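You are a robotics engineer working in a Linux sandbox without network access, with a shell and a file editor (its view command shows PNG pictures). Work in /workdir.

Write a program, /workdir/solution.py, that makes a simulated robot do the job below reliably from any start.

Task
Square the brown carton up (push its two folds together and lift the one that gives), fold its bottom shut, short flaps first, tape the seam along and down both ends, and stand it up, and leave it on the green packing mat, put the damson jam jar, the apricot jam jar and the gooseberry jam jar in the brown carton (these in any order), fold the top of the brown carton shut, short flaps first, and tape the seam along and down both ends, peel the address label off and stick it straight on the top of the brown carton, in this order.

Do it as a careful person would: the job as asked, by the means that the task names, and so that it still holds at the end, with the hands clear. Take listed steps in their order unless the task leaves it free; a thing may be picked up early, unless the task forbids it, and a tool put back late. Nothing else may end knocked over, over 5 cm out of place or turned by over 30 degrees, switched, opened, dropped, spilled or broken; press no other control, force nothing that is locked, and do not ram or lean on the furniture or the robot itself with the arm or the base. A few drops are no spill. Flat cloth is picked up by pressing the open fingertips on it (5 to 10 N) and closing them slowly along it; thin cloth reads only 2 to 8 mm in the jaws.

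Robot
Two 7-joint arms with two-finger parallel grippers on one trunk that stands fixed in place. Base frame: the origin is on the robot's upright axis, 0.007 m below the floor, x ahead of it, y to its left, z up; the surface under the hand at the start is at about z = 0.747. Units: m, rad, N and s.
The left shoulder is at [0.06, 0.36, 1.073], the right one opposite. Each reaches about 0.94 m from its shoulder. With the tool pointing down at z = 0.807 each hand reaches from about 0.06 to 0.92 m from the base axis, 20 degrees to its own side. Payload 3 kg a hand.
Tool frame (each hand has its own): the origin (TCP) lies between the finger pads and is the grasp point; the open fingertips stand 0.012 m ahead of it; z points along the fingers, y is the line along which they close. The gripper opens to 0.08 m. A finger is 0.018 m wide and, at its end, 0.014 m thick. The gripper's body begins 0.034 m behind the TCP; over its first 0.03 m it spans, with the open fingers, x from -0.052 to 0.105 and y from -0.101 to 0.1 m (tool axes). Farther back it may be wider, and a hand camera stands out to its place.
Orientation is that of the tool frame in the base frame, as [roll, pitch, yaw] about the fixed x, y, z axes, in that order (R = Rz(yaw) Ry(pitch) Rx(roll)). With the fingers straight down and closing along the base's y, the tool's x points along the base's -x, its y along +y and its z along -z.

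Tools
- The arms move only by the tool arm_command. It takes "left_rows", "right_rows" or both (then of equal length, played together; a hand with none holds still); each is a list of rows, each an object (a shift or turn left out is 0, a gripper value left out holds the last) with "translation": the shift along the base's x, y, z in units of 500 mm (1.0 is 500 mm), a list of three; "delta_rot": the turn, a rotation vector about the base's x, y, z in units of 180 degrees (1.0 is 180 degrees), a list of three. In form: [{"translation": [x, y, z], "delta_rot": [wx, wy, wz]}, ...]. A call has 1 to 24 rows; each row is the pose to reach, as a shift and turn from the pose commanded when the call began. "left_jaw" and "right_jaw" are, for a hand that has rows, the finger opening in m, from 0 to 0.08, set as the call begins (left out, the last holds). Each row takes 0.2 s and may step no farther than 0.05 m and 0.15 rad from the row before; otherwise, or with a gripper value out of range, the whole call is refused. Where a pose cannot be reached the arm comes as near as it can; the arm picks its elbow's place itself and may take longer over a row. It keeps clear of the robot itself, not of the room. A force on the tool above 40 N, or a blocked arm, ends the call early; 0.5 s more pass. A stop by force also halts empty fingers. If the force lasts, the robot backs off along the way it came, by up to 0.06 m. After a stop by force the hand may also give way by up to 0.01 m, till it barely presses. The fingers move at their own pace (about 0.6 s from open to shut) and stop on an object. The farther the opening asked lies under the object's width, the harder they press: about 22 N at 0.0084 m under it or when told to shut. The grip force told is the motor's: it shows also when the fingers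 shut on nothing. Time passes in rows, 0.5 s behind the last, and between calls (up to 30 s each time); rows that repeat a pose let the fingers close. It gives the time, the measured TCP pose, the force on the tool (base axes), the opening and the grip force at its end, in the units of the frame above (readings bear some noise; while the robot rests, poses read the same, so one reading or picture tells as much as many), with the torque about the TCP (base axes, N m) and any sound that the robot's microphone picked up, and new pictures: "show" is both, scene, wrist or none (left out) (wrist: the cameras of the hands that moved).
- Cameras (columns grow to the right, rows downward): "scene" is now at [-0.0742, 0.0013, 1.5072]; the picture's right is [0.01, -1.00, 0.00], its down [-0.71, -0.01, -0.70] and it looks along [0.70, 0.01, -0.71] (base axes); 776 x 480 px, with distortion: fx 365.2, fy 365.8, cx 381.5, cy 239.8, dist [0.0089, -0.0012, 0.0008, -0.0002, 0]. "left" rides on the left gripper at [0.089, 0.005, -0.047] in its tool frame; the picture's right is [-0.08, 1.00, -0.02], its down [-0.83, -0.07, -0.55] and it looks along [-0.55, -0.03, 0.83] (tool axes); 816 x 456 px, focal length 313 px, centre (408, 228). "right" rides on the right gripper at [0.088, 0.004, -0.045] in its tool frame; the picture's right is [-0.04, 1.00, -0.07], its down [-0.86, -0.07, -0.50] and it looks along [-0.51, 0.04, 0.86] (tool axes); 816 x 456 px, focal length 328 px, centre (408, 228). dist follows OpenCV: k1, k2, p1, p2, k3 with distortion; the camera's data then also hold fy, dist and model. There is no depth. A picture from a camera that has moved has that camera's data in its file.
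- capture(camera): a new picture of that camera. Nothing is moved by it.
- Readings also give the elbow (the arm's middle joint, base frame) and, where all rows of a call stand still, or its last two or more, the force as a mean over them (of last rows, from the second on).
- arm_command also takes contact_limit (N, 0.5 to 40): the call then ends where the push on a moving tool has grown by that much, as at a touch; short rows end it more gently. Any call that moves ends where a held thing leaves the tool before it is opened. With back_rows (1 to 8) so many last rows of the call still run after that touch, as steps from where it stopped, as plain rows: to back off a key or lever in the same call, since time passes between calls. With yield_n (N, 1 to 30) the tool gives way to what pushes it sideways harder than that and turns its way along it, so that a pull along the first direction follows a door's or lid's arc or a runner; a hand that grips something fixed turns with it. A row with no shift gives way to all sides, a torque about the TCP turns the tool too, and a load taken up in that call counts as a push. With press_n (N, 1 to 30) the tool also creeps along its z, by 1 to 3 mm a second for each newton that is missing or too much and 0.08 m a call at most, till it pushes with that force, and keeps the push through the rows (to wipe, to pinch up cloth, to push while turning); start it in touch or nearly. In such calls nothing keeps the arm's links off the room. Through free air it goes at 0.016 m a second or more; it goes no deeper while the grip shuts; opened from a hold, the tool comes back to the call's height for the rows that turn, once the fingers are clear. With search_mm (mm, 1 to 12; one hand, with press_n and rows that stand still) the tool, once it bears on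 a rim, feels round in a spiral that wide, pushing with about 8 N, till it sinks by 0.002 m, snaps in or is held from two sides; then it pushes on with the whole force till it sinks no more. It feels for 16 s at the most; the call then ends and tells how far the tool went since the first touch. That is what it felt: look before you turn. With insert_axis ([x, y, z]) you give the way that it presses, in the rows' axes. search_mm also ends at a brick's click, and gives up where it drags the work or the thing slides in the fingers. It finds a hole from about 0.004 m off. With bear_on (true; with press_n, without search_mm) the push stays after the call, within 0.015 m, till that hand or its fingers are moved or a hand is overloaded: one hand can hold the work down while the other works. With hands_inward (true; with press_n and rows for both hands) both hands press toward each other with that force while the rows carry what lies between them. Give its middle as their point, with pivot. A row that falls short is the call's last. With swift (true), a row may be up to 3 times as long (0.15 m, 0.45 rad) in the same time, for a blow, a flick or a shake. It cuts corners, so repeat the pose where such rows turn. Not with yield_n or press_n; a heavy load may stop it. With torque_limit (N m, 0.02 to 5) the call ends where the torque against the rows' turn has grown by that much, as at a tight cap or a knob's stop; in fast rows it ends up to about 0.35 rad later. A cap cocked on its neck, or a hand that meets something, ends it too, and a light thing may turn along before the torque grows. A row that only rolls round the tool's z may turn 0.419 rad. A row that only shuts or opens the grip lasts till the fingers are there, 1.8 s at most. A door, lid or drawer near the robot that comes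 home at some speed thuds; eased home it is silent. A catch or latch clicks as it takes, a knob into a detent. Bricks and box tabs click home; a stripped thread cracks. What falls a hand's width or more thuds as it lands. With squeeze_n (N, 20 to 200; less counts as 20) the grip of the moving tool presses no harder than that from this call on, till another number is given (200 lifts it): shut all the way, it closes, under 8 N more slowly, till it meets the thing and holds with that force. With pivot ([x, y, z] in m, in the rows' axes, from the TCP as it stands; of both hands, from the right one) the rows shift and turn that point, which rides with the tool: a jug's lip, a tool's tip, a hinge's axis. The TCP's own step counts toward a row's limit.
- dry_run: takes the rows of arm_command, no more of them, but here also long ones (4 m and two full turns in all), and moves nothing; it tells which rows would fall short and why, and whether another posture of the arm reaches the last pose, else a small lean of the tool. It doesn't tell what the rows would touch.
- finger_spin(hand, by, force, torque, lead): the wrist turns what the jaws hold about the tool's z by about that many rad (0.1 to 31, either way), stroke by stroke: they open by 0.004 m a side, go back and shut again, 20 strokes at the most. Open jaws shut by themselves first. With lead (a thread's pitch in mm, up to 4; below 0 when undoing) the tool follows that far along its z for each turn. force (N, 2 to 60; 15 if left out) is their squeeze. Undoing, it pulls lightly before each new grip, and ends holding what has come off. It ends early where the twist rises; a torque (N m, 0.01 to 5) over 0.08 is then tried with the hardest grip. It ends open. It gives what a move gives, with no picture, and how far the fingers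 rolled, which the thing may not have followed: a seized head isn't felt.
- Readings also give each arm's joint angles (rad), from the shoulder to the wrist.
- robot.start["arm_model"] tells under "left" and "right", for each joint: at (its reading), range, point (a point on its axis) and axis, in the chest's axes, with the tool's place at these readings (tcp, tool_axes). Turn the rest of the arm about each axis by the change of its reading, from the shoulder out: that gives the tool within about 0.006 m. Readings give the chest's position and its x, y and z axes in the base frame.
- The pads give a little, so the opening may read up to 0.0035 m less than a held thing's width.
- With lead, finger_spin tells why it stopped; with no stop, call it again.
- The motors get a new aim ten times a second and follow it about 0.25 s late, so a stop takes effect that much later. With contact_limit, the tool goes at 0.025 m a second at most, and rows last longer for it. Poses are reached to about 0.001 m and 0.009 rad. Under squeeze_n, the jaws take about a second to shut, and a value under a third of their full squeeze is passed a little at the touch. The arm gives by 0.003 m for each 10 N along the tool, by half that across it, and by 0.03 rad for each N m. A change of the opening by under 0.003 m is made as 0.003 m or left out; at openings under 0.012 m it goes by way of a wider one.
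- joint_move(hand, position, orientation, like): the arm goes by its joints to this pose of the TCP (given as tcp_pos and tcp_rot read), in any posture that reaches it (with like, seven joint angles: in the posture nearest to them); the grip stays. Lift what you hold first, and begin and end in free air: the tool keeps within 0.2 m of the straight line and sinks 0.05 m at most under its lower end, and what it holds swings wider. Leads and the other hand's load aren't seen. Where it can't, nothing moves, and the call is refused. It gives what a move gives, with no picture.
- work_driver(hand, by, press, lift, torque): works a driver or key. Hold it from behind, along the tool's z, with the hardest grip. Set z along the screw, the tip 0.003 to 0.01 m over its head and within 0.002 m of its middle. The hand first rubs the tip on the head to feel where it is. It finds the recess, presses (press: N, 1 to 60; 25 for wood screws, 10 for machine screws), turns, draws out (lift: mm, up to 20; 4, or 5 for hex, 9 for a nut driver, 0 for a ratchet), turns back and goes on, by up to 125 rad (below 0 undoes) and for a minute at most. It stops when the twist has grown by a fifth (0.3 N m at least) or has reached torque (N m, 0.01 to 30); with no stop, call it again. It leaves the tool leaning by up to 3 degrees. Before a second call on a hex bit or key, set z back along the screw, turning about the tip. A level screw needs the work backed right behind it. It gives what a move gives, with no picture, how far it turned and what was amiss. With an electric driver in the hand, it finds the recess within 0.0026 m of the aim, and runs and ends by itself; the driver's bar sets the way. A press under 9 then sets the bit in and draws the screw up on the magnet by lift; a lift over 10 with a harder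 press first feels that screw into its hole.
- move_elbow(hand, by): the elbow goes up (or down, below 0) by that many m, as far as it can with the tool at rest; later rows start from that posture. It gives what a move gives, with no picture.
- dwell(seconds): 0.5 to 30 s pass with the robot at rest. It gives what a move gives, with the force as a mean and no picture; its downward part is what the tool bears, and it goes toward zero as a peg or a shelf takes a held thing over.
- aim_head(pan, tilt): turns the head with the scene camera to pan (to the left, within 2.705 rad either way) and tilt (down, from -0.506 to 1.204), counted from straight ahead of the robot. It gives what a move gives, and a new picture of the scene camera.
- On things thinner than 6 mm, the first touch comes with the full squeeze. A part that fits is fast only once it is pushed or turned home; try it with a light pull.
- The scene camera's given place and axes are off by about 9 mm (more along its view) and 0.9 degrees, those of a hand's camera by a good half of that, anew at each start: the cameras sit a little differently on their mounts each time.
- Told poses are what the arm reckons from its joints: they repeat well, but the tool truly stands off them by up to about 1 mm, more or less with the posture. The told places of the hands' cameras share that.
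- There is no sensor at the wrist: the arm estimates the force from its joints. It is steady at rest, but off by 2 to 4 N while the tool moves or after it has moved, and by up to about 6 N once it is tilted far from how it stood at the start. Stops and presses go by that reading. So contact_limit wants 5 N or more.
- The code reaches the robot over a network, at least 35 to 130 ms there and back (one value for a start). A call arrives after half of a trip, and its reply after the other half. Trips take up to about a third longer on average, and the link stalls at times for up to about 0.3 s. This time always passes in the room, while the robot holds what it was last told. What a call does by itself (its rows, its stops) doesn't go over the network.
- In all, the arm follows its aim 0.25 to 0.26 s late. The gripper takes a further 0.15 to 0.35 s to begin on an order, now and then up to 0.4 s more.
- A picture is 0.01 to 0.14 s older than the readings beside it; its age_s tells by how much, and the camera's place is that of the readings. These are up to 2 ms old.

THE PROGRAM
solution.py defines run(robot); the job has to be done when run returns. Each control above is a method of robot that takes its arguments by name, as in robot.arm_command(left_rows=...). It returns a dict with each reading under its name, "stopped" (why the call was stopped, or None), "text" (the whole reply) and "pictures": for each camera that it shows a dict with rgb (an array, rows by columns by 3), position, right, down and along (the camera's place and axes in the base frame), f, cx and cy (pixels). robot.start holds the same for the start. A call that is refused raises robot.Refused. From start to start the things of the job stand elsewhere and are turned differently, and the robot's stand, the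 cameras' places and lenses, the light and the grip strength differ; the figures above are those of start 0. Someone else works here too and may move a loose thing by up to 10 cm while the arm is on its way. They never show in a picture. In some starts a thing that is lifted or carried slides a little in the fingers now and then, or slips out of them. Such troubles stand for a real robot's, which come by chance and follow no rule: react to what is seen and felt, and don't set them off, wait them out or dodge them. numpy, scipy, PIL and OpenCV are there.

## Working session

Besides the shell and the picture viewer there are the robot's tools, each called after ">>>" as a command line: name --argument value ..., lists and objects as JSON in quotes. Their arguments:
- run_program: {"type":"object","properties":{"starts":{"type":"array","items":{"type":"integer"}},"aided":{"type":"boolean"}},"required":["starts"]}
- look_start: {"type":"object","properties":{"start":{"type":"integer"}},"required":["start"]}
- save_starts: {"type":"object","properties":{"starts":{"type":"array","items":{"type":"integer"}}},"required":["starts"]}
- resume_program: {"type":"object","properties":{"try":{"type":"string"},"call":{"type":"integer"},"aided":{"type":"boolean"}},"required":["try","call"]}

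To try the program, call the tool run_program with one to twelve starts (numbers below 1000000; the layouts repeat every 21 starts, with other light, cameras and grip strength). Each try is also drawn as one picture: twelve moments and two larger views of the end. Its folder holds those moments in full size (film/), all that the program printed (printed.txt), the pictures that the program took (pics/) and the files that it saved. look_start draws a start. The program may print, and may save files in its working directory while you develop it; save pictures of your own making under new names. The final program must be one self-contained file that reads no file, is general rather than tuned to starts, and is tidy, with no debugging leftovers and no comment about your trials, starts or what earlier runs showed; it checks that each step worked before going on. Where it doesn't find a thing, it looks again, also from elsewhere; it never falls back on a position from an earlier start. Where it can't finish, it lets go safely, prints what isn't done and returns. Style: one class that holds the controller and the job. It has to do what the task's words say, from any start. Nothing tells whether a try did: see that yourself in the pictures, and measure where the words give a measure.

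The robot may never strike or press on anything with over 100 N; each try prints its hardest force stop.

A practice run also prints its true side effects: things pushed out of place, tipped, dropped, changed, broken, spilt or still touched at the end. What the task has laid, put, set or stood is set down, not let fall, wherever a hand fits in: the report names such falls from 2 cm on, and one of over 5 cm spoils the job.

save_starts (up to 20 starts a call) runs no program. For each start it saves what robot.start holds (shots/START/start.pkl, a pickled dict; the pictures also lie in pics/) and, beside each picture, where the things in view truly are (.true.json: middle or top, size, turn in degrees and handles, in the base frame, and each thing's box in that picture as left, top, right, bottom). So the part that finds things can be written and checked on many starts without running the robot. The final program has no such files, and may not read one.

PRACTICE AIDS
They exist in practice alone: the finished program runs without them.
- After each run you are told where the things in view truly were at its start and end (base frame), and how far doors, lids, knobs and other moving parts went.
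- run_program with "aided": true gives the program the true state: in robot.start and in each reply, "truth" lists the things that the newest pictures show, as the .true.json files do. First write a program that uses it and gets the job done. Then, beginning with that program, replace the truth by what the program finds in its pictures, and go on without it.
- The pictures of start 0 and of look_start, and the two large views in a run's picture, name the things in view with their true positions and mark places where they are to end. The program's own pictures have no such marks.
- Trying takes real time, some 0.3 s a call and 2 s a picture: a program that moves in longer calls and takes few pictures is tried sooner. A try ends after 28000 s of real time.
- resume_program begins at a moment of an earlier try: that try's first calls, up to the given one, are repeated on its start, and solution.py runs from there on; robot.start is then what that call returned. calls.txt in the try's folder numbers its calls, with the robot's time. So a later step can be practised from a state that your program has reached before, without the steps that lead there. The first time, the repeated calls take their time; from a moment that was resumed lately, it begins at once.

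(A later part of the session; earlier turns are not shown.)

>>> run_program --starts '[53,54,55,56,57,58,59,60,61,62]' --aided true

```text
start 53: the program ran to its end; ended at 15 s after 6 calls; force stops 0; side effects: none; picture: runs/048_start53/film.png
truly, at the start (base frame, m): green packing mat top [0.732, -0.029, 0.737], turned -93.0 degrees; damson jam jar middle [0.572, -0.25, 0.769], turned 46.0 degrees; brown carton inside top [0.654, 0.064, 0.811], turned -99.0 degrees; apricot jam jar middle [0.682, -0.257, 0.769], turned -90.0 degrees; gooseberry jam jar middle [0.752, -0.269, 0.769], turned -86.0 degrees; address label middle [0.678, 0.269, 0.812], turned -93.0 degrees; brown carton left bottom flap middle [0.622, 0.1, 0.745], turned to 0.0 degrees (shut 90.0, open 0.0); brown carton front bottom flap middle [0.613, 0.071, 0.739], turned to 0.0 degrees (shut 90.0, open 0.0); label feeder middle [0.717, 0.267, 0.775], turned -93.0 degrees; brown carton right bottom flap middle [0.589, -0.097, 0.742], turned to -0.0 degrees (shut 90.0, open 0.0); brown carton left wall middle [0.701, 0.087, 0.745], turned to 2.0 degrees (shut 90.0, open 0.0); brown carton back bottom flap middle [0.59, -0.067, 0.748], turned to 0.0 degrees (shut 90.0, open 0.0); brown carton right wall middle [0.668, -0.111, 0.742], turned to 2.0 degrees (shut 90.0, open 0.0); brown carton back wall middle [0.673, -0.081, 0.748], turned to 178.0 degrees (shut 90.0, open 0.0); brown carton left top flap middle [0.78, 0.074, 0.745], turned to 0.0 degrees (shut 90.0, open 0.0); brown carton back top flap middle [0.756, -0.094, 0.748], turned to 0.0 degrees (shut 90.0, open 0.0)
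truly, at the end (base frame, m): brown carton middle [0.696, 0.057, 0.739], turned -99.0 degrees; green packing mat top [0.732, -0.029, 0.737], turned -93.0 degrees; damson jam jar middle [0.572, -0.25, 0.769], turned 46.0 degrees; brown carton inside top [0.654, 0.064, 0.811], turned -99.0 degrees; apricot jam jar middle [0.682, -0.257, 0.769], turned -90.0 degrees; gooseberry jam jar middle [0.752, -0.269, 0.769], turned -86.0 degrees; address label middle [0.678, 0.269, 0.812], turned -93.0 degrees; label feeder middle [0.717, 0.267, 0.775], turned -93.0 degrees; brown carton left bottom flap middle [0.622, 0.1, 0.745], turned to 0.0 degrees (shut 90.0, open 0.0); brown carton right wall middle [0.668, -0.111, 0.742], turned to 2.0 degrees (shut 90.0, open 0.0); brown carton back wall middle [0.673, -0.081, 0.748], turned to 178.0 degrees (shut 90.0, open 0.0); brown carton right bottom flap middle [0.589, -0.097, 0.742], turned to -0.0 degrees (shut 90.0, open 0.0); brown carton left wall middle [0.701, 0.087, 0.745], turned to 2.0 degrees (shut 90.0, open 0.0); brown carton right top flap middle [0.747, -0.123, 0.742], turned to -0.0 degrees (shut 90.0, open 0.0); brown carton back bottom flap middle [0.59, -0.067, 0.748], turned to 0.0 degrees (shut 90.0, open 0.0); red tape gun middle [0.765, -0.396, 0.766], turned 0.0 degrees
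truly, parts that move: brown carton left bottom flap turns from 90 (shut) to 0 (open) degrees: 0 at the start, 0 to 0 on the way, 0 at the end; brown carton front bottom flap turns from 90 (shut) to 0 (open) degrees: 0 at the start, 0 to 0 on the way, 0 at the end; brown carton right bottom flap turns from 90 (shut) to 0 (open) degrees: -0 at the start, -0 to -0 on the way, -0 at the end; brown carton left wall turns from 90 (shut) to 0 (open) degrees: 2 at the start, 2 to 2 on the way, 2 at the end; brown carton back bottom flap turns from 90 (shut) to 0 (open) degrees: 0 at the start, 0 to 0 on the way, 0 at the end; brown carton right wall turns from 90 (shut) to 0 (open) degrees: 2 at the start, 2 to 2 on the way, 2 at the end; brown carton back wall turns from 90 (shut) to 0 (open) degrees: 178 at the start, 178 to 178 on the way, 178 at the end; brown carton left top flap turns from 90 (shut) to 0 (open) degrees: 0 at the start, 0 to 0 on the way, 0 at the end

start 54: the program ran to its end; ended at 14 s after 6 calls; force stops 0; side effects: none; picture: runs/048_start54/film.png
truly, at the start (base frame, m): brown carton middle [0.687, -0.117, 0.734], turned -68.0 degrees; green packing mat top [0.744, -0.14, 0.732], turned -95.0 degrees; damson jam jar middle [0.619, -0.431, 0.764], turned -97.0 degrees; brown carton inside top [0.648, -0.132, 0.806], turned -68.0 degrees; apricot jam jar middle [0.742, -0.388, 0.764], turned -30.0 degrees; gooseberry jam jar middle [0.871, -0.391, 0.764], turned 118.0 degrees; address label middle [0.646, 0.184, 0.807], turned -124.0 degrees; label feeder middle [0.679, 0.162, 0.77], turned -124.0 degrees; brown carton back bottom flap middle [0.66, -0.278, 0.743], turned to 0.0 degrees (shut 90.0, open 0.0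); brown carton left bottom flap middle [0.602, -0.118, 0.74], turned to 0.0 degrees (shut 90.0, open 0.0); brown carton right bottom flap middle [0.675, -0.304, 0.736], turned to -0.0 degrees (shut 90.0, open 0.0); brown carton front bottom flap middle [0.609, -0.147, 0.734], turned to 0.0 degrees (shut 90.0, open 0.0); brown carton left wall middle [0.676, -0.089, 0.74], turned to 2.0 degrees (shut 90.0, open 0.0); brown carton left top flap middle [0.75, -0.059, 0.74], turned to 0.0 degrees (shut 90.0, open 0.0); brown carton back wall middle [0.738, -0.247, 0.743], turned to 178.0 degrees (shut 90.0, open 0.0); brown carton front top flap middle [0.765, -0.086, 0.734], turned to 0.0 degrees (shut 90.0, open 0.0)
truly, at the end (base frame, m): brown carton middle [0.687, -0.117, 0.734], turned -68.0 degrees; green packing mat top [0.744, -0.14, 0.732], turned -95.0 degrees; damson jam jar middle [0.619, -0.431, 0.764], turned -97.0 degrees; brown carton inside top [0.648, -0.132, 0.806], turned -68.0 degrees; apricot jam jar middle [0.742, -0.388, 0.764], turned -30.0 degrees; gooseberry jam jar middle [0.871, -0.391, 0.764], turned 118.0 degrees; address label middle [0.646, 0.184, 0.807], turned -124.0 degrees; label feeder middle [0.679, 0.162, 0.77], turned -124.0 degrees; brown carton back bottom flap middle [0.66, -0.278, 0.743], turned to 0.0 degrees (shut 90.0, open 0.0); brown carton back wall middle [0.738, -0.247, 0.743], turned to 178.0 degrees (shut 90.0, open 0.0); brown carton front bottom flap middle [0.609, -0.147, 0.734], turned to 0.0 degrees (shut 90.0, open 0.0); brown carton left bottom flap middle [0.602, -0.118, 0.74], turned to 0.0 degrees (shut 90.0, open 0.0); brown carton left wall middle [0.676, -0.089, 0.74], turned to 2.0 degrees (shut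 90.0, open 0.0); brown carton back top flap middle [0.816, -0.216, 0.743], turned to 0.0 degrees (shut 90.0, open 0.0); brown carton front top flap middle [0.765, -0.086, 0.734], turned to 0.0 degrees (shut 90.0, open 0.0); brown carton left top flap middle [0.75, -0.059, 0.74], turned to 0.0 degrees (shut 90.0, open 0.0)
truly, parts that move: brown carton back bottom flap turns from 90 (shut) to 0 (open) degrees: 0 at the start, 0 to 0 on the way, 0 at the end; brown carton left bottom flap turns from 90 (shut) to 0 (open) degrees: 0 at the start, 0 to 0 on the way, 0 at the end; brown carton right bottom flap turns from 90 (shut) to 0 (open) degrees: -0 at the start, -0 to -0 on the way, -0 at the end; brown carton front bottom flap turns from 90 (shut) to 0 (open) degrees: 0 at the start, 0 to 0 on the way, 0 at the end; brown carton left wall turns from 90 (shut) to 0 (open) degrees: 2 at the start, 2 to 2 on the way, 2 at the end; brown carton left top flap turns from 90 (shut) to 0 (open) degrees: 0 at the start, 0 to 0 on the way, 0 at the end; brown carton back wall turns from 90 (shut) to 0 (open) degrees: 178 at the start, 178 to 178 on the way, 178 at the end; brown carton front top flap turns from 90 (shut) to 0 (open) degrees: 0 at the start, 0 to 0 on the way, 0 at the end

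start 55: the program ran to its end; ended at 15 s after 6 calls; force stops 0; side effects: none; picture: runs/048_start55/film.png
truly, at the start (base frame, m): brown carton middle [0.692, 0.072, 0.743], turned -82.0 degrees; green packing mat top [0.759, -0.04, 0.741], turned -83.0 degrees; damson jam jar middle [0.62, -0.248, 0.774], turned -72.0 degrees; brown carton inside top [0.65, 0.066, 0.815], turned -82.0 degrees; apricot jam jar middle [0.717, -0.283, 0.774], turned -155.0 degrees; gooseberry jam jar middle [0.797, -0.26, 0.774], turned -98.0 degrees; address label middle [0.657, 0.245, 0.816], turned -83.0 degrees; label feeder middle [0.696, 0.25, 0.779], turned -83.0 degrees; brown carton left bottom flap middle [0.609, 0.091, 0.749], turned to 0.0 degrees (shut 90.0, open 0.0); brown carton left wall middle [0.688, 0.102, 0.749], turned to 2.0 degrees (shut 90.0, open 0.0); brown carton back bottom flap middle [0.629, -0.078, 0.752], turned to 0.0 degrees (shut 90.0, open 0.0); brown carton front bottom flap middle [0.609, 0.06, 0.743], turned to 0.0 degrees (shut 90.0, open 0.0); brown carton left top flap middle [0.767, 0.113, 0.749], turned to 0.0 degrees (shut 90.0, open 0.0); brown carton back wall middle [0.712, -0.066, 0.752], turned to 178.0 degrees (shut 90.0, open 0.0); brown carton front top flap middle [0.775, 0.084, 0.743], turned to 0.0 degrees (shut 90.0, open 0.0)
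truly, at the end (base frame, m): brown carton middle [0.692, 0.072, 0.743], turned -82.0 degrees; green packing mat top [0.759, -0.04, 0.741], turned -83.0 degrees; damson jam jar middle [0.62, -0.248, 0.774], turned -72.0 degrees; brown carton inside top [0.65, 0.066, 0.815], turned -82.0 degrees; apricot jam jar middle [0.717, -0.283, 0.774], turned -155.0 degrees; gooseberry jam jar middle [0.797, -0.26, 0.774], turned -98.0 degrees; address label middle [0.657, 0.245, 0.816], turned -83.0 degrees; label feeder middle [0.696, 0.25, 0.779], turned -83.0 degrees; brown carton right bottom flap middle [0.637, -0.108, 0.745], turned to -0.0 degrees (shut 90.0, open 0.0); brown carton left wall middle [0.688, 0.102, 0.749], turned to 2.0 degrees (shut 90.0, open 0.0); brown carton left bottom flap middle [0.609, 0.091, 0.749], turned to 0.0 degrees (shut 90.0, open 0.0); brown carton back bottom flap middle [0.629, -0.078, 0.752], turned to 0.0 degrees (shut 90.0, open 0.0); brown carton right wall middle [0.716, -0.096, 0.745], turned to 2.0 degrees (shut 90.0, open 0.0); brown carton left top flap middle [0.767, 0.113, 0.749], turned to 0.0 degrees (shut 90.0, open 0.0); brown carton back wall middle [0.712, -0.066, 0.752], turned to 178.0 degrees (shut 90.0, open 0.0); brown carton front bottom flap middle [0.609, 0.06, 0.743], turned to 0.0 degrees (shut 90.0, open 0.0)
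truly, parts that move: brown carton left bottom flap turns from 90 (shut) to 0 (open) degrees: 0 at the start, 0 to 0 on the way, 0 at the end; brown carton left wall turns from 90 (shut) to 0 (open) degrees: 2 at the start, 2 to 2 on the way, 2 at the end; brown carton back bottom flap turns from 90 (shut) to 0 (open) degrees: 0 at the start, 0 to 0 on the way, 0 at the end; brown carton front bottom flap turns from 90 (shut) to 0 (open) degrees: 0 at the start, 0 to 0 on the way, 0 at the end; brown carton left top flap turns from 90 (shut) to 0 (open) degrees: 0 at the start, 0 to 0 on the way, 0 at the end; brown carton back wall turns from 90 (shut) to 0 (open) degrees: 178 at the start, 178 to 178 on the way, 178 at the end; brown carton front top flap turns from 90 (shut) to 0 (open) degrees: 0 at the start, 0 to 0 on the way, 0 at the end; brown carton back top flap turns from 90 (shut) to 0 (open) degrees: 0 at the start, 0 to 0 on the way, 0 at the end

start 56: the program ran to its end; ended at 13 s after 6 calls; force stops 0; side effects: none; picture: runs/048_start56/film.png
truly, at the start (base frame, m): green packing mat top [0.742, 0.028, 0.747], turned -84.0 degrees; damson jam jar middle [0.662, -0.191, 0.779], turned -125.0 degrees; brown carton inside top [0.743, 0.186, 0.821], turned -172.0 degrees; apricot jam jar middle [0.66, -0.336, 0.779], turned 88.0 degrees; gooseberry jam jar middle [0.853, -0.18, 0.779], turned -105.0 degrees; address label middle [0.648, 0.315, 0.822], turned -78.0 degrees; brown carton back bottom flap middle [0.598, 0.207, 0.758], turned to 0.0 degrees (shut 90.0, open 0.0); brown carton right bottom flap middle [0.569, 0.199, 0.751], turned to -0.0 degrees (shut 90.0, open 0.0); label feeder middle [0.687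, 0.324, 0.785], turned -78.0 degrees; brown carton right wall middle [0.58, 0.12, 0.751], turned to 2.0 degrees (shut 90.0, open 0.0); brown carton back wall middle [0.61, 0.125, 0.758], turned to 178.0 degrees (shut 90.0, open 0.0); brown carton front bottom flap middle [0.737, 0.227, 0.749], turned to 0.0 degrees (shut 90.0, open 0.0); red tape gun middle [0.857, -0.361, 0.776], turned 3.0 degrees; brown carton left bottom flap middle [0.767, 0.228, 0.755], turned to 0.0 degrees (shut 90.0, open 0.0); brown carton right top flap middle [0.592, 0.041, 0.751], turned to -0.0 degrees (shut 90.0, open 0.0); brown carton back top flap middle [0.622, 0.042, 0.758], turned to 0.0 degrees (shut 90.0, open 0.0)
truly, at the end (base frame, m): green packing mat top [0.742, 0.028, 0.747], turned -84.0 degrees; damson jam jar middle [0.662, -0.191, 0.779], turned -125.0 degrees; brown carton inside top [0.743, 0.186, 0.821], turned -172.0 degrees; apricot jam jar middle [0.66, -0.336, 0.779], turned 88.0 degrees; gooseberry jam jar middle [0.853, -0.18, 0.779], turned -105.0 degrees; address label middle [0.648, 0.315, 0.822], turned -78.0 degrees; label feeder middle [0.687, 0.324, 0.785], turned -78.0 degrees; brown carton back bottom flap middle [0.598, 0.207, 0.758], turned to 0.0 degrees (shut 90.0, open 0.0); brown carton right bottom flap middle [0.569, 0.199, 0.751], turned to -0.0 degrees (shut 90.0, open 0.0); brown carton back wall middle [0.61, 0.125, 0.758], turned to 178.0 degrees (shut 90.0, open 0.0); brown carton front bottom flap middle [0.737, 0.227, 0.749], turned to 0.0 degrees (shut 90.0, open 0.0); brown carton left bottom flap middle [0.767, 0.228, 0.755], turned to 0.0 degrees (shut 90.0, open 0.0); brown carton right wall middle [0.58, 0.12, 0.751], turned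 to 2.0 degrees (shut 90.0, open 0.0); brown carton left wall middle [0.778, 0.149, 0.755], turned to 2.0 degrees (shut 90.0, open 0.0); brown carton back top flap middle [0.622, 0.042, 0.758], turned to 0.0 degrees (shut 90.0, open 0.0); brown carton right top flap middle [0.592, 0.041, 0.751], turned to -0.0 degrees (shut 90.0, open 0.0)
truly, parts that move: brown carton back bottom flap turns from 90 (shut) to 0 (open) degrees: 0 at the start, 0 to 0 on the way, 0 at the end; brown carton right bottom flap turns from 90 (shut) to 0 (open) degrees: -0 at the start, -0 to -0 on the way, -0 at the end; brown carton right wall turns from 90 (shut) to 0 (open) degrees: 2 at the start, 2 to 2 on the way, 2 at the end; brown carton back wall turns from 90 (shut) to 0 (open) degrees: 178 at the start, 178 to 178 on the way, 178 at the end; brown carton front bottom flap turns from 90 (shut) to 0 (open) degrees: 0 at the start, 0 to 0 on the way, 0 at the end; brown carton left bottom flap turns from 90 (shut) to 0 (open) degrees: 0 at the start, 0 to 0 on the way, 0 at the end; brown carton right top flap turns from 90 (shut) to 0 (open) degrees: -0 at the start, -0 to -0 on the way, -0 at the end; brown carton back top flap turns from 90 (shut) to 0 (open) degrees: 0 at the start, 0 to 0 on the way, 0 at the end

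start 57: the program ran to its end; ended at 15 s after 6 calls; force stops 0; side effects: none; picture: runs/048_start57/film.png
truly, at the start (base frame, m): brown carton middle [0.697, 0.016, 0.741], turned -86.0 degrees; green packing mat top [0.759, -0.055, 0.739], turned -95.0 degrees; damson jam jar middle [0.642, -0.276, 0.77], turned 61.0 degrees; brown carton inside top [0.655, 0.013, 0.812], turned -86.0 degrees; apricot jam jar middle [0.607, -0.381, 0.77], turned -123.0 degrees; gooseberry jam jar middle [0.792, -0.273, 0.77], turned -96.0 degrees; address label middle [0.736, 0.204, 0.814], turned -72.0 degrees; brown carton left bottom flap middle [0.615, 0.041, 0.747], turned to 0.0 degrees (shut 90.0, open 0.0); brown carton front bottom flap middle [0.613, 0.011, 0.741], turned to 0.0 degrees (shut 90.0, open 0.0); brown carton left wall middle [0.695, 0.046, 0.747], turned to 2.0 degrees (shut 90.0, open 0.0); label feeder middle [0.774, 0.216, 0.776], turned -72.0 degrees; brown carton left top flap middle [0.775, 0.052, 0.747], turned to 0.0 degrees (shut 90.0, open 0.0); brown carton back bottom flap middle [0.623, -0.129, 0.749], turned to 0.0 degrees (shut 90.0, open 0.0); brown carton front top flap middle [0.781, 0.022, 0.741], turned to 0.0 degrees (shut 90.0, open 0.0); brown carton right bottom flap middle [0.628, -0.159, 0.743], turned to -0.0 degrees (shut 90.0, open 0.0); brown carton back wall middle [0.706, -0.123, 0.749], turned to 178.0 degrees (shut 90.0, open 0.0)
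truly, at the end (base frame, m): brown carton middle [0.697, 0.016, 0.741], turned -86.0 degrees; green packing mat top [0.759, -0.055, 0.739], turned -95.0 degrees; damson jam jar middle [0.642, -0.276, 0.77], turned 61.0 degrees; brown carton inside top [0.655, 0.013, 0.812], turned -86.0 degrees; apricot jam jar middle [0.607, -0.381, 0.77], turned -123.0 degrees; gooseberry jam jar middle [0.792, -0.273, 0.77], turned -96.0 degrees; address label middle [0.736, 0.204, 0.814], turned -72.0 degrees; label feeder middle [0.774, 0.216, 0.776], turned -72.0 degrees; brown carton right bottom flap middle [0.628, -0.159, 0.743], turned to -0.0 degrees (shut 90.0, open 0.0); brown carton back bottom flap middle [0.623, -0.129, 0.749], turned to 0.0 degrees (shut 90.0, open 0.0); brown carton right wall middle [0.708, -0.154, 0.743], turned to 2.0 degrees (shut 90.0, open 0.0); brown carton back wall middle [0.706, -0.123, 0.749], turned to 178.0 degrees (shut 90.0, open 0.0); brown carton right top flap middle [0.788, -0.148, 0.743], turned to -0.0 degrees (shut 90.0, open 0.0); brown carton back top flap middle [0.79, -0.118, 0.749], turned to 0.0 degrees (shut 90.0, open 0.0); brown carton left bottom flap middle [0.615, 0.041, 0.747], turned to 0.0 degrees (shut 90.0, open 0.0); brown carton left wall middle [0.695, 0.046, 0.747], turned to 2.0 degrees (shut 90.0, open 0.0)
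truly, parts that move: brown carton left bottom flap turns from 90 (shut) to 0 (open) degrees: 0 at the start, 0 to 0 on the way, 0 at the end; brown carton front bottom flap turns from 90 (shut) to 0 (open) degrees: 0 at the start, 0 to 0 on the way, 0 at the end; brown carton left wall turns from 90 (shut) to 0 (open) degrees: 2 at the start, 2 to 2 on the way, 2 at the end; brown carton left top flap turns from 90 (shut) to 0 (open) degrees: 0 at the start, 0 to 0 on the way, 0 at the end; brown carton back bottom flap turns from 90 (shut) to 0 (open) degrees: 0 at the start, 0 to 0 on the way, 0 at the end; brown carton front top flap turns from 90 (shut) to 0 (open) degrees: 0 at the start, 0 to 0 on the way, 0 at the end; brown carton right bottom flap turns from 90 (shut) to 0 (open) degrees: -0 at the start, -0 to -0 on the way, -0 at the end; brown carton back wall turns from 90 (shut) to 0 (open) degrees: 178 at the start, 178 to 178 on the way, 178 at the end

start 58: the program ran to its end; ended at 13 s after 6 calls; force stops 0; side effects: none; picture: runs/048_start58/film.png
truly, at the start (base frame, m): green packing mat top [0.724, -0.019, 0.735], turned -84.0 degrees; damson jam jar middle [0.626, -0.257, 0.766], turned -78.0 degrees; brown carton inside top [0.665, 0.045, 0.809], turned -84.0 degrees; apricot jam jar middle [0.699, -0.243, 0.766], turned -124.0 degrees; gooseberry jam jar middle [0.601, -0.333, 0.766], turned -88.0 degrees; address label middle [0.625, 0.267, 0.81], turned -84.0 degrees; brown carton right bottom flap middle [0.645, -0.128, 0.739], turned to -0.0 degrees (shut 90.0, open 0.0); brown carton back bottom flap middle [0.638, -0.099, 0.746], turned to 0.0 degrees (shut 90.0, open 0.0); brown carton left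 bottom flap middle [0.624, 0.071, 0.743], turned to 0.0 degrees (shut 90.0, open 0.0); brown carton front bottom flap middle [0.623, 0.041, 0.737], turned to 0.0 degrees (shut 90.0, open 0.0); label feeder middle [0.664, 0.271, 0.773], turned -84.0 degrees; brown carton left wall middle [0.703, 0.079, 0.743], turned to 2.0 degrees (shut 90.0, open 0.0); brown carton back wall middle [0.721, -0.09, 0.746], turned to 178.0 degrees (shut 90.0, open 0.0); brown carton left top flap middle [0.783, 0.087, 0.743], turned to 0.0 degrees (shut 90.0, open 0.0); brown carton front top flap middle [0.79, 0.058, 0.737], turned to 0.0 degrees (shut 90.0, open 0.0); red tape gun middle [0.815, -0.38, 0.764], turned -14.0 degrees
truly, at the end (base frame, m): brown carton middle [0.706, 0.049, 0.737], turned -84.0 degrees; green packing mat top [0.724, -0.019, 0.735], turned -84.0 degrees; damson jam jar middle [0.626, -0.257, 0.766], turned -78.0 degrees; brown carton inside top [0.665, 0.045, 0.809], turned -84.0 degrees; apricot jam jar middle [0.699, -0.243, 0.766], turned -124.0 degrees; gooseberry jam jar middle [0.601, -0.333, 0.766], turned -88.0 degrees; address label middle [0.625, 0.267, 0.81], turned -84.0 degrees; label feeder middle [0.664, 0.271, 0.773], turned -84.0 degrees; brown carton right bottom flap middle [0.645, -0.128, 0.739], turned to -0.0 degrees (shut 90.0, open 0.0); brown carton back bottom flap middle [0.638, -0.099, 0.746], turned to 0.0 degrees (shut 90.0, open 0.0); brown carton right wall middle [0.724, -0.12, 0.739], turned to 2.0 degrees (shut 90.0, open 0.0); brown carton back wall middle [0.721, -0.09, 0.746], turned to 178.0 degrees (shut 90.0, open 0.0); brown carton left bottom flap middle [0.624, 0.071, 0.743], turned to 0.0 degrees (shut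 90.0, open 0.0); brown carton left wall middle [0.703, 0.079, 0.743], turned to 2.0 degrees (shut 90.0, open 0.0); brown carton left top flap middle [0.783, 0.087, 0.743], turned to 0.0 degrees (shut 90.0, open 0.0); brown carton front bottom flap middle [0.623, 0.041, 0.737], turned to 0.0 degrees (shut 90.0, open 0.0)
truly, parts that move: brown carton right bottom flap turns from 90 (shut) to 0 (open) degrees: -0 at the start, -0 to -0 on the way, -0 at the end; brown carton back bottom flap turns from 90 (shut) to 0 (open) degrees: 0 at the start, 0 to 0 on the way, 0 at the end; brown carton left bottom flap turns from 90 (shut) to 0 (open) degrees: 0 at the start, 0 to 0 on the way, 0 at the end; brown carton front bottom flap turns from 90 (shut) to 0 (open) degrees: 0 at the start, 0 to 0 on the way, 0 at the end; brown carton left wall turns from 90 (shut) to 0 (open) degrees: 2 at the start, 2 to 2 on the way, 2 at the end; brown carton back wall turns from 90 (shut) to 0 (open) degrees: 178 at the start, 178 to 178 on the way, 178 at the end; brown carton left top flap turns from 90 (shut) to 0 (open) degrees: 0 at the start, 0 to 0 on the way, 0 at the end; brown carton front top flap turns from 90 (shut) to 0 (open) degrees: 0 at the start, 0 to 0 on the way, 0 at the end

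start 59: the program ran to its end; ended at 14 s after 6 calls; force stops 0; side effects: none; picture: runs/048_start59/film.png
truly, at the start (base frame, m): brown carton middle [0.703, -0.059, 0.732], turned -95.0 degrees; green packing mat top [0.72, -0.108, 0.73], turned -95.0 degrees; damson jam jar middle [0.56, -0.369, 0.761], turned -117.0 degrees; brown carton inside top [0.661, -0.056, 0.804], turned -95.0 degrees; apricot jam jar middle [0.702, -0.331, 0.761], turned -91.0 degrees; gooseberry jam jar middle [0.897, -0.232, 0.761], turned 55.0 degrees; address label middle [0.61, 0.184, 0.805], turned -93.0 degrees; label feeder middle [0.65, 0.182, 0.768], turned -93.0 degrees; brown carton left bottom flap middle [0.626, -0.023, 0.738], turned to 0.0 degrees (shut 90.0, open 0.0); brown carton front bottom flap middle [0.62, -0.052, 0.732], turned to 0.0 degrees (shut 90.0, open 0.0); brown carton left wall middle [0.706, -0.029, 0.738], turned to 2.0 degrees (shut 90.0, open 0.0); brown carton back bottom flap middle [0.609, -0.192, 0.741], turned to 0.0 degrees (shut 90.0, open 0.0); brown carton left top flap middle [0.786, -0.036, 0.738], turned to 0.0 degrees (shut 90.0, open 0.0); brown carton front top flap middle [0.787, -0.066, 0.732], turned to 0.0 degrees (shut 90.0, open 0.0); brown carton back wall middle [0.692, -0.199, 0.741], turned to 178.0 degrees (shut 90.0, open 0.0)
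truly, at the end (base frame, m): brown carton middle [0.703, -0.059, 0.732], turned -95.0 degrees; green packing mat top [0.72, -0.108, 0.73], turned -95.0 degrees; damson jam jar middle [0.56, -0.369, 0.761], turned -117.0 degrees; brown carton inside top [0.661, -0.056, 0.804], turned -95.0 degrees; apricot jam jar middle [0.702, -0.331, 0.761], turned -91.0 degrees; gooseberry jam jar middle [0.897, -0.232, 0.761], turned 55.0 degrees; address label middle [0.61, 0.184, 0.805], turned -93.0 degrees; label feeder middle [0.65, 0.182, 0.768], turned -93.0 degrees; brown carton back bottom flap middle [0.609, -0.192, 0.741], turned to 0.0 degrees (shut 90.0, open 0.0); brown carton back wall middle [0.692, -0.199, 0.741], turned to 178.0 degrees (shut 90.0, open 0.0); brown carton back top flap middle [0.776, -0.205, 0.741], turned to 0.0 degrees (shut 90.0, open 0.0); brown carton front bottom flap middle [0.62, -0.052, 0.732], turned to 0.0 degrees (shut 90.0, open 0.0); brown carton left bottom flap middle [0.626, -0.023, 0.738], turned to 0.0 degrees (shut 90.0, open 0.0); brown carton left wall middle [0.706, -0.029, 0.738], turned to 2.0 degrees (shut 90.0, open 0.0); brown carton front top flap middle [0.787, -0.066, 0.732], turned to 0.0 degrees (shut 90.0, open 0.0); brown carton left top flap middle [0.786, -0.036, 0.738], turned to 0.0 degrees (shut 90.0, open 0.0)
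truly, parts that move: brown carton left bottom flap turns from 90 (shut) to 0 (open) degrees: 0 at the start, 0 to 0 on the way, 0 at the end; brown carton front bottom flap turns from 90 (shut) to 0 (open) degrees: 0 at the start, 0 to 0 on the way, 0 at the end; brown carton left wall turns from 90 (shut) to 0 (open) degrees: 2 at the start, 2 to 2 on the way, 2 at the end; brown carton back bottom flap turns from 90 (shut) to 0 (open) degrees: 0 at the start, 0 to 0 on the way, 0 at the end; brown carton left top flap turns from 90 (shut) to 0 (open) degrees: 0 at the start, 0 to 0 on the way, 0 at the end; brown carton front top flap turns from 90 (shut) to 0 (open) degrees: 0 at the start, 0 to 0 on the way, 0 at the end; brown carton back wall turns from 90 (shut) to 0 (open) degrees: 178 at the start, 178 to 178 on the way, 178 at the end; brown carton right bottom flap turns from 90 (shut) to 0 (open) degrees: -0 at the start, -0 to -0 on the way, -0 at the end

start 60: the program ran to its end; ended at 14 s after 6 calls; force stops 0; side effects: none; picture: runs/048_start60/film.png
truly, at the start (base frame, m): brown carton middle [0.738, 0.058, 0.737], turned -103.0 degrees; green packing mat top [0.74, -0.016, 0.735], turned -96.0 degrees; damson jam jar middle [0.61, -0.222, 0.767], turned 102.0 degrees; brown carton inside top [0.697, 0.068, 0.809], turned -103.0 degrees; apricot jam jar middle [0.725, -0.255, 0.767], turned -107.0 degrees; gooseberry jam jar middle [0.889, -0.26, 0.767], turned -126.0 degrees; address label middle [0.615, 0.266, 0.81], turned -99.0 degrees; label feeder middle [0.654, 0.26, 0.773], turned -99.0 degrees; brown carton left bottom flap middle [0.668, 0.106, 0.743], turned to 0.0 degrees (shut 90.0, open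 0.0); brown carton front bottom flap middle [0.657, 0.078, 0.737], turned to 0.0 degrees (shut 90.0, open 0.0); brown carton right bottom flap middle [0.621, -0.089, 0.74], turned to -0.0 degrees (shut 90.0, open 0.0); brown carton left wall middle [0.745, 0.087, 0.743], turned to 2.0 degrees (shut 90.0, open 0.0); brown carton right wall middle [0.699, -0.107, 0.74], turned to 2.0 degrees (shut 90.0, open 0.0); brown carton back bottom flap middle [0.624, -0.058, 0.746], turned to 0.0 degrees (shut 90.0, open 0.0); brown carton back wall middle [0.706, -0.078, 0.746], turned to 178.0 degrees (shut 90.0, open 0.0); red tape gun middle [0.813, -0.415, 0.764], turned -23.0 degrees
truly, at the end (base frame, m): brown carton middle [0.738, 0.058, 0.737], turned -103.0 degrees; green packing mat top [0.74, -0.016, 0.735], turned -96.0 degrees; damson jam jar middle [0.61, -0.222, 0.767], turned 102.0 degrees; brown carton inside top [0.697, 0.068, 0.809], turned -103.0 degrees; apricot jam jar middle [0.725, -0.255, 0.767], turned -107.0 degrees; gooseberry jam jar middle [0.889, -0.26, 0.767], turned -126.0 degrees; address label middle [0.615, 0.266, 0.81], turned -99.0 degrees; label feeder middle [0.654, 0.26, 0.773], turned -99.0 degrees; brown carton left bottom flap middle [0.668, 0.106, 0.743], turned to 0.0 degrees (shut 90.0, open 0.0); brown carton right wall middle [0.699, -0.107, 0.74], turned to 2.0 degrees (shut 90.0, open 0.0); brown carton right bottom flap middle [0.621, -0.089, 0.74], turned to -0.0 degrees (shut 90.0, open 0.0); brown carton back wall middle [0.706, -0.078, 0.746], turned to 178.0 degrees (shut 90.0, open 0.0); brown carton back bottom flap middle [0.624, -0.058, 0.746], turned to 0.0 degrees (shut 90.0, open 0.0); brown carton front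 bottom flap middle [0.657, 0.078, 0.737], turned to 0.0 degrees (shut 90.0, open 0.0); brown carton right top flap middle [0.777, -0.126, 0.74], turned to -0.0 degrees (shut 90.0, open 0.0); brown carton left wall middle [0.745, 0.087, 0.743], turned to 2.0 degrees (shut 90.0, open 0.0)
truly, parts that move: brown carton left bottom flap turns from 90 (shut) to 0 (open) degrees: 0 at the start, 0 to 0 on the way, 0 at the end; brown carton front bottom flap turns from 90 (shut) to 0 (open) degrees: 0 at the start, 0 to 0 on the way, 0 at the end; brown carton right bottom flap turns from 90 (shut) to 0 (open) degrees: -0 at the start, -0 to -0 on the way, -0 at the end; brown carton left wall turns from 90 (shut) to 0 (open) degrees: 2 at the start, 2 to 2 on the way, 2 at the end; brown carton right wall turns from 90 (shut) to 0 (open) degrees: 2 at the start, 2 to 2 on the way, 2 at the end; brown carton back bottom flap turns from 90 (shut) to 0 (open) degrees: 0 at the start, 0 to 0 on the way, 0 at the end; brown carton back wall turns from 90 (shut) to 0 (open) degrees: 178 at the start, 178 to 178 on the way, 178 at the end; brown carton right top flap turns from 90 (shut) to 0 (open) degrees: -0 at the start, -0 to -0 on the way, -0 at the end

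start 61: the program ran to its end; ended at 15 s after 6 calls; force stops 0; side effects: none; picture: runs/048_start61/film.png
truly, at the start (base frame, m): green packing mat top [0.745, 0.098, 0.745], turned -89.0 degrees; damson jam jar middle [0.595, -0.135, 0.776], turned -167.0 degrees; brown carton inside top [0.692, 0.166, 0.819], turned -89.0 degrees; apricot jam jar middle [0.696, -0.15, 0.776], turned -75.0 degrees; gooseberry jam jar middle [0.852, -0.135, 0.776], turned -131.0 degrees; address label middle [0.67, 0.391, 0.821], turned -89.0 degrees; brown carton left bottom flap middle [0.653, 0.196, 0.754], turned to 0.0 degrees (shut 90.0, open 0.0); brown carton front bottom flap middle [0.65, 0.166, 0.747], turned to 0.0 degrees (shut 90.0, open 0.0); brown carton right bottom flap middle [0.657, -0.004, 0.75], turned to -0.0 degrees (shut 90.0, open 0.0); red tape gun middle [0.813, -0.273, 0.774], turned 33.0 degrees; brown carton back bottom flap middle [0.653, 0.026, 0.756], turned to 0.0 degrees (shut 90.0, open 0.0); label feeder middle [0.71, 0.392, 0.783], turned -89.0 degrees; brown carton left wall middle [0.733, 0.197, 0.754], turned to 2.0 degrees (shut 90.0, open 0.0); brown carton right wall middle [0.737, -0.003, 0.75], turned to 2.0 degrees (shut 90.0, open 0.0); brown carton back wall middle [0.737, 0.027, 0.756], turned to 178.0 degrees (shut 90.0, open 0.0)
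truly, at the end (base frame, m): green packing mat top [0.745, 0.098, 0.745], turned -89.0 degrees; damson jam jar middle [0.595, -0.135, 0.776], turned -167.0 degrees; brown carton inside top [0.692, 0.166, 0.819], turned -89.0 degrees; apricot jam jar middle [0.696, -0.15, 0.776], turned -75.0 degrees; gooseberry jam jar middle [0.852, -0.135, 0.776], turned -131.0 degrees; address label middle [0.67, 0.391, 0.821], turned -89.0 degrees; brown carton left bottom flap middle [0.653, 0.196, 0.754], turned to 0.0 degrees (shut 90.0, open 0.0); brown carton front bottom flap middle [0.65, 0.166, 0.747], turned to 0.0 degrees (shut 90.0, open 0.0); label feeder middle [0.71, 0.392, 0.783], turned -89.0 degrees; brown carton left wall middle [0.733, 0.197, 0.754], turned to 2.0 degrees (shut 90.0, open 0.0); red tape gun middle [0.813, -0.273, 0.774], turned 33.0 degrees; brown carton left top flap middle [0.813, 0.199, 0.754], turned to 0.0 degrees (shut 90.0, open 0.0); brown carton front top flap middle [0.817, 0.169, 0.747], turned to 0.0 degrees (shut 90.0, open 0.0); brown carton back bottom flap middle [0.653, 0.026, 0.756], turned to 0.0 degrees (shut 90.0, open 0.0); brown carton back wall middle [0.737, 0.027, 0.756], turned to 178.0 degrees (shut 90.0, open 0.0); brown carton right bottom flap middle [0.657, -0.004, 0.75], turned to -0.0 degrees (shut 90.0, open 0.0)
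truly, parts that move: brown carton left bottom flap turns from 90 (shut) to 0 (open) degrees: 0 at the start, 0 to 0 on the way, 0 at the end; brown carton front bottom flap turns from 90 (shut) to 0 (open) degrees: 0 at the start, 0 to 0 on the way, 0 at the end; brown carton right bottom flap turns from 90 (shut) to 0 (open) degrees: -0 at the start, -0 to -0 on the way, -0 at the end; brown carton back bottom flap turns from 90 (shut) to 0 (open) degrees: 0 at the start, 0 to 0 on the way, 0 at the end; brown carton left wall turns from 90 (shut) to 0 (open) degrees: 2 at the start, 2 to 2 on the way, 2 at the end; brown carton right wall turns from 90 (shut) to 0 (open) degrees: 2 at the start, 2 to 2 on the way, 2 at the end; brown carton back wall turns from 90 (shut) to 0 (open) degrees: 178 at the start, 178 to 178 on the way, 178 at the end; brown carton left top flap turns from 90 (shut) to 0 (open) degrees: 0 at the start, 0 to 0 on the way, 0 at the end

start 62: the program ran to its end; ended at 14 s after 6 calls; force stops 0; side effects: none; picture: runs/048_start62/film.png
truly, at the start (base frame, m): brown carton middle [0.687, 0.124, 0.747], turned -71.0 degrees; green packing mat top [0.731, 0.043, 0.746], turned -94.0 degrees; damson jam jar middle [0.584, -0.192, 0.776], turned -86.0 degrees; brown carton inside top [0.647, 0.111, 0.819], turned -71.0 degrees; apricot jam jar middle [0.726, -0.194, 0.776], turned 155.0 degrees; gooseberry jam jar middle [0.811, -0.208, 0.776], turned -66.0 degrees; address label middle [0.729, 0.313, 0.821], turned -81.0 degrees; label feeder middle [0.768, 0.319, 0.783], turned -81.0 degrees; brown carton back bottom flap middle [0.652, -0.035, 0.756], turned to 0.0 degrees (shut 90.0, open 0.0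); brown carton left wall middle [0.677, 0.153, 0.754], turned to 2.0 degrees (shut 90.0, open 0.0); brown carton left bottom flap middle [0.601, 0.127, 0.754], turned to 0.0 degrees (shut 90.0, open 0.0); brown carton left top flap middle [0.753, 0.178, 0.754], turned to 0.0 degrees (shut 90.0, open 0.0); brown carton front bottom flap middle [0.607, 0.097, 0.747], turned to 0.0 degrees (shut 90.0, open 0.0); brown carton front top flap middle [0.766, 0.151, 0.747], turned to 0.0 degrees (shut 90.0, open 0.0); brown carton back wall middle [0.732, -0.008, 0.756], turned to 178.0 degrees (shut 90.0, open 0.0); red tape gun middle [0.701, -0.342, 0.775], turned -32.0 degrees
truly, at the end (base frame, m): brown carton middle [0.687, 0.124, 0.747], turned -71.0 degrees; green packing mat top [0.731, 0.043, 0.746], turned -94.0 degrees; damson jam jar middle [0.584, -0.192, 0.776], turned -86.0 degrees; brown carton inside top [0.647, 0.111, 0.819], turned -71.0 degrees; apricot jam jar middle [0.726, -0.194, 0.776], turned 155.0 degrees; gooseberry jam jar middle [0.811, -0.208, 0.776], turned -66.0 degrees; address label middle [0.729, 0.313, 0.821], turned -81.0 degrees; label feeder middle [0.768, 0.319, 0.783], turned -81.0 degrees; red tape gun middle [0.701, -0.342, 0.775], turned -32.0 degrees; brown carton left wall middle [0.677, 0.153, 0.754], turned to 2.0 degrees (shut 90.0, open 0.0); brown carton left bottom flap middle [0.601, 0.127, 0.754], turned to 0.0 degrees (shut 90.0, open 0.0); brown carton left top flap middle [0.753, 0.178, 0.754], turned to 0.0 degrees (shut 90.0, open 0.0); brown carton front bottom flap middle [0.607, 0.097, 0.747], turned to 0.0 degrees (shut 90.0, open 0.0); brown carton front top flap middle [0.766, 0.151, 0.747], turned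 to 0.0 degrees (shut 90.0, open 0.0); brown carton right bottom flap middle [0.666, -0.062, 0.75], turned to -0.0 degrees (shut 90.0, open 0.0); brown carton back bottom flap middle [0.652, -0.035, 0.756], turned to 0.0 degrees (shut 90.0, open 0.0)
truly, parts that move: brown carton back bottom flap turns from 90 (shut) to 0 (open) degrees: 0 at the start, 0 to 0 on the way, 0 at the end; brown carton left wall turns from 90 (shut) to 0 (open) degrees: 2 at the start, 2 to 2 on the way, 2 at the end; brown carton left bottom flap turns from 90 (shut) to 0 (open) degrees: 0 at the start, 0 to 0 on the way, 0 at the end; brown carton left top flap turns from 90 (shut) to 0 (open) degrees: 0 at the start, 0 to 0 on the way, 0 at the end; brown carton front bottom flap turns from 90 (shut) to 0 (open) degrees: 0 at the start, 0 to 0 on the way, 0 at the end; brown carton front top flap turns from 90 (shut) to 0 (open) degrees: 0 at the start, 0 to 0 on the way, 0 at the end; brown carton back wall turns from 90 (shut) to 0 (open) degrees: 178 at the start, 178 to 178 on the way, 178 at the end; brown carton right bottom flap turns from 90 (shut) to 0 (open) degrees: -0 at the start, -0 to -0 on the way, -0 at the end
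```

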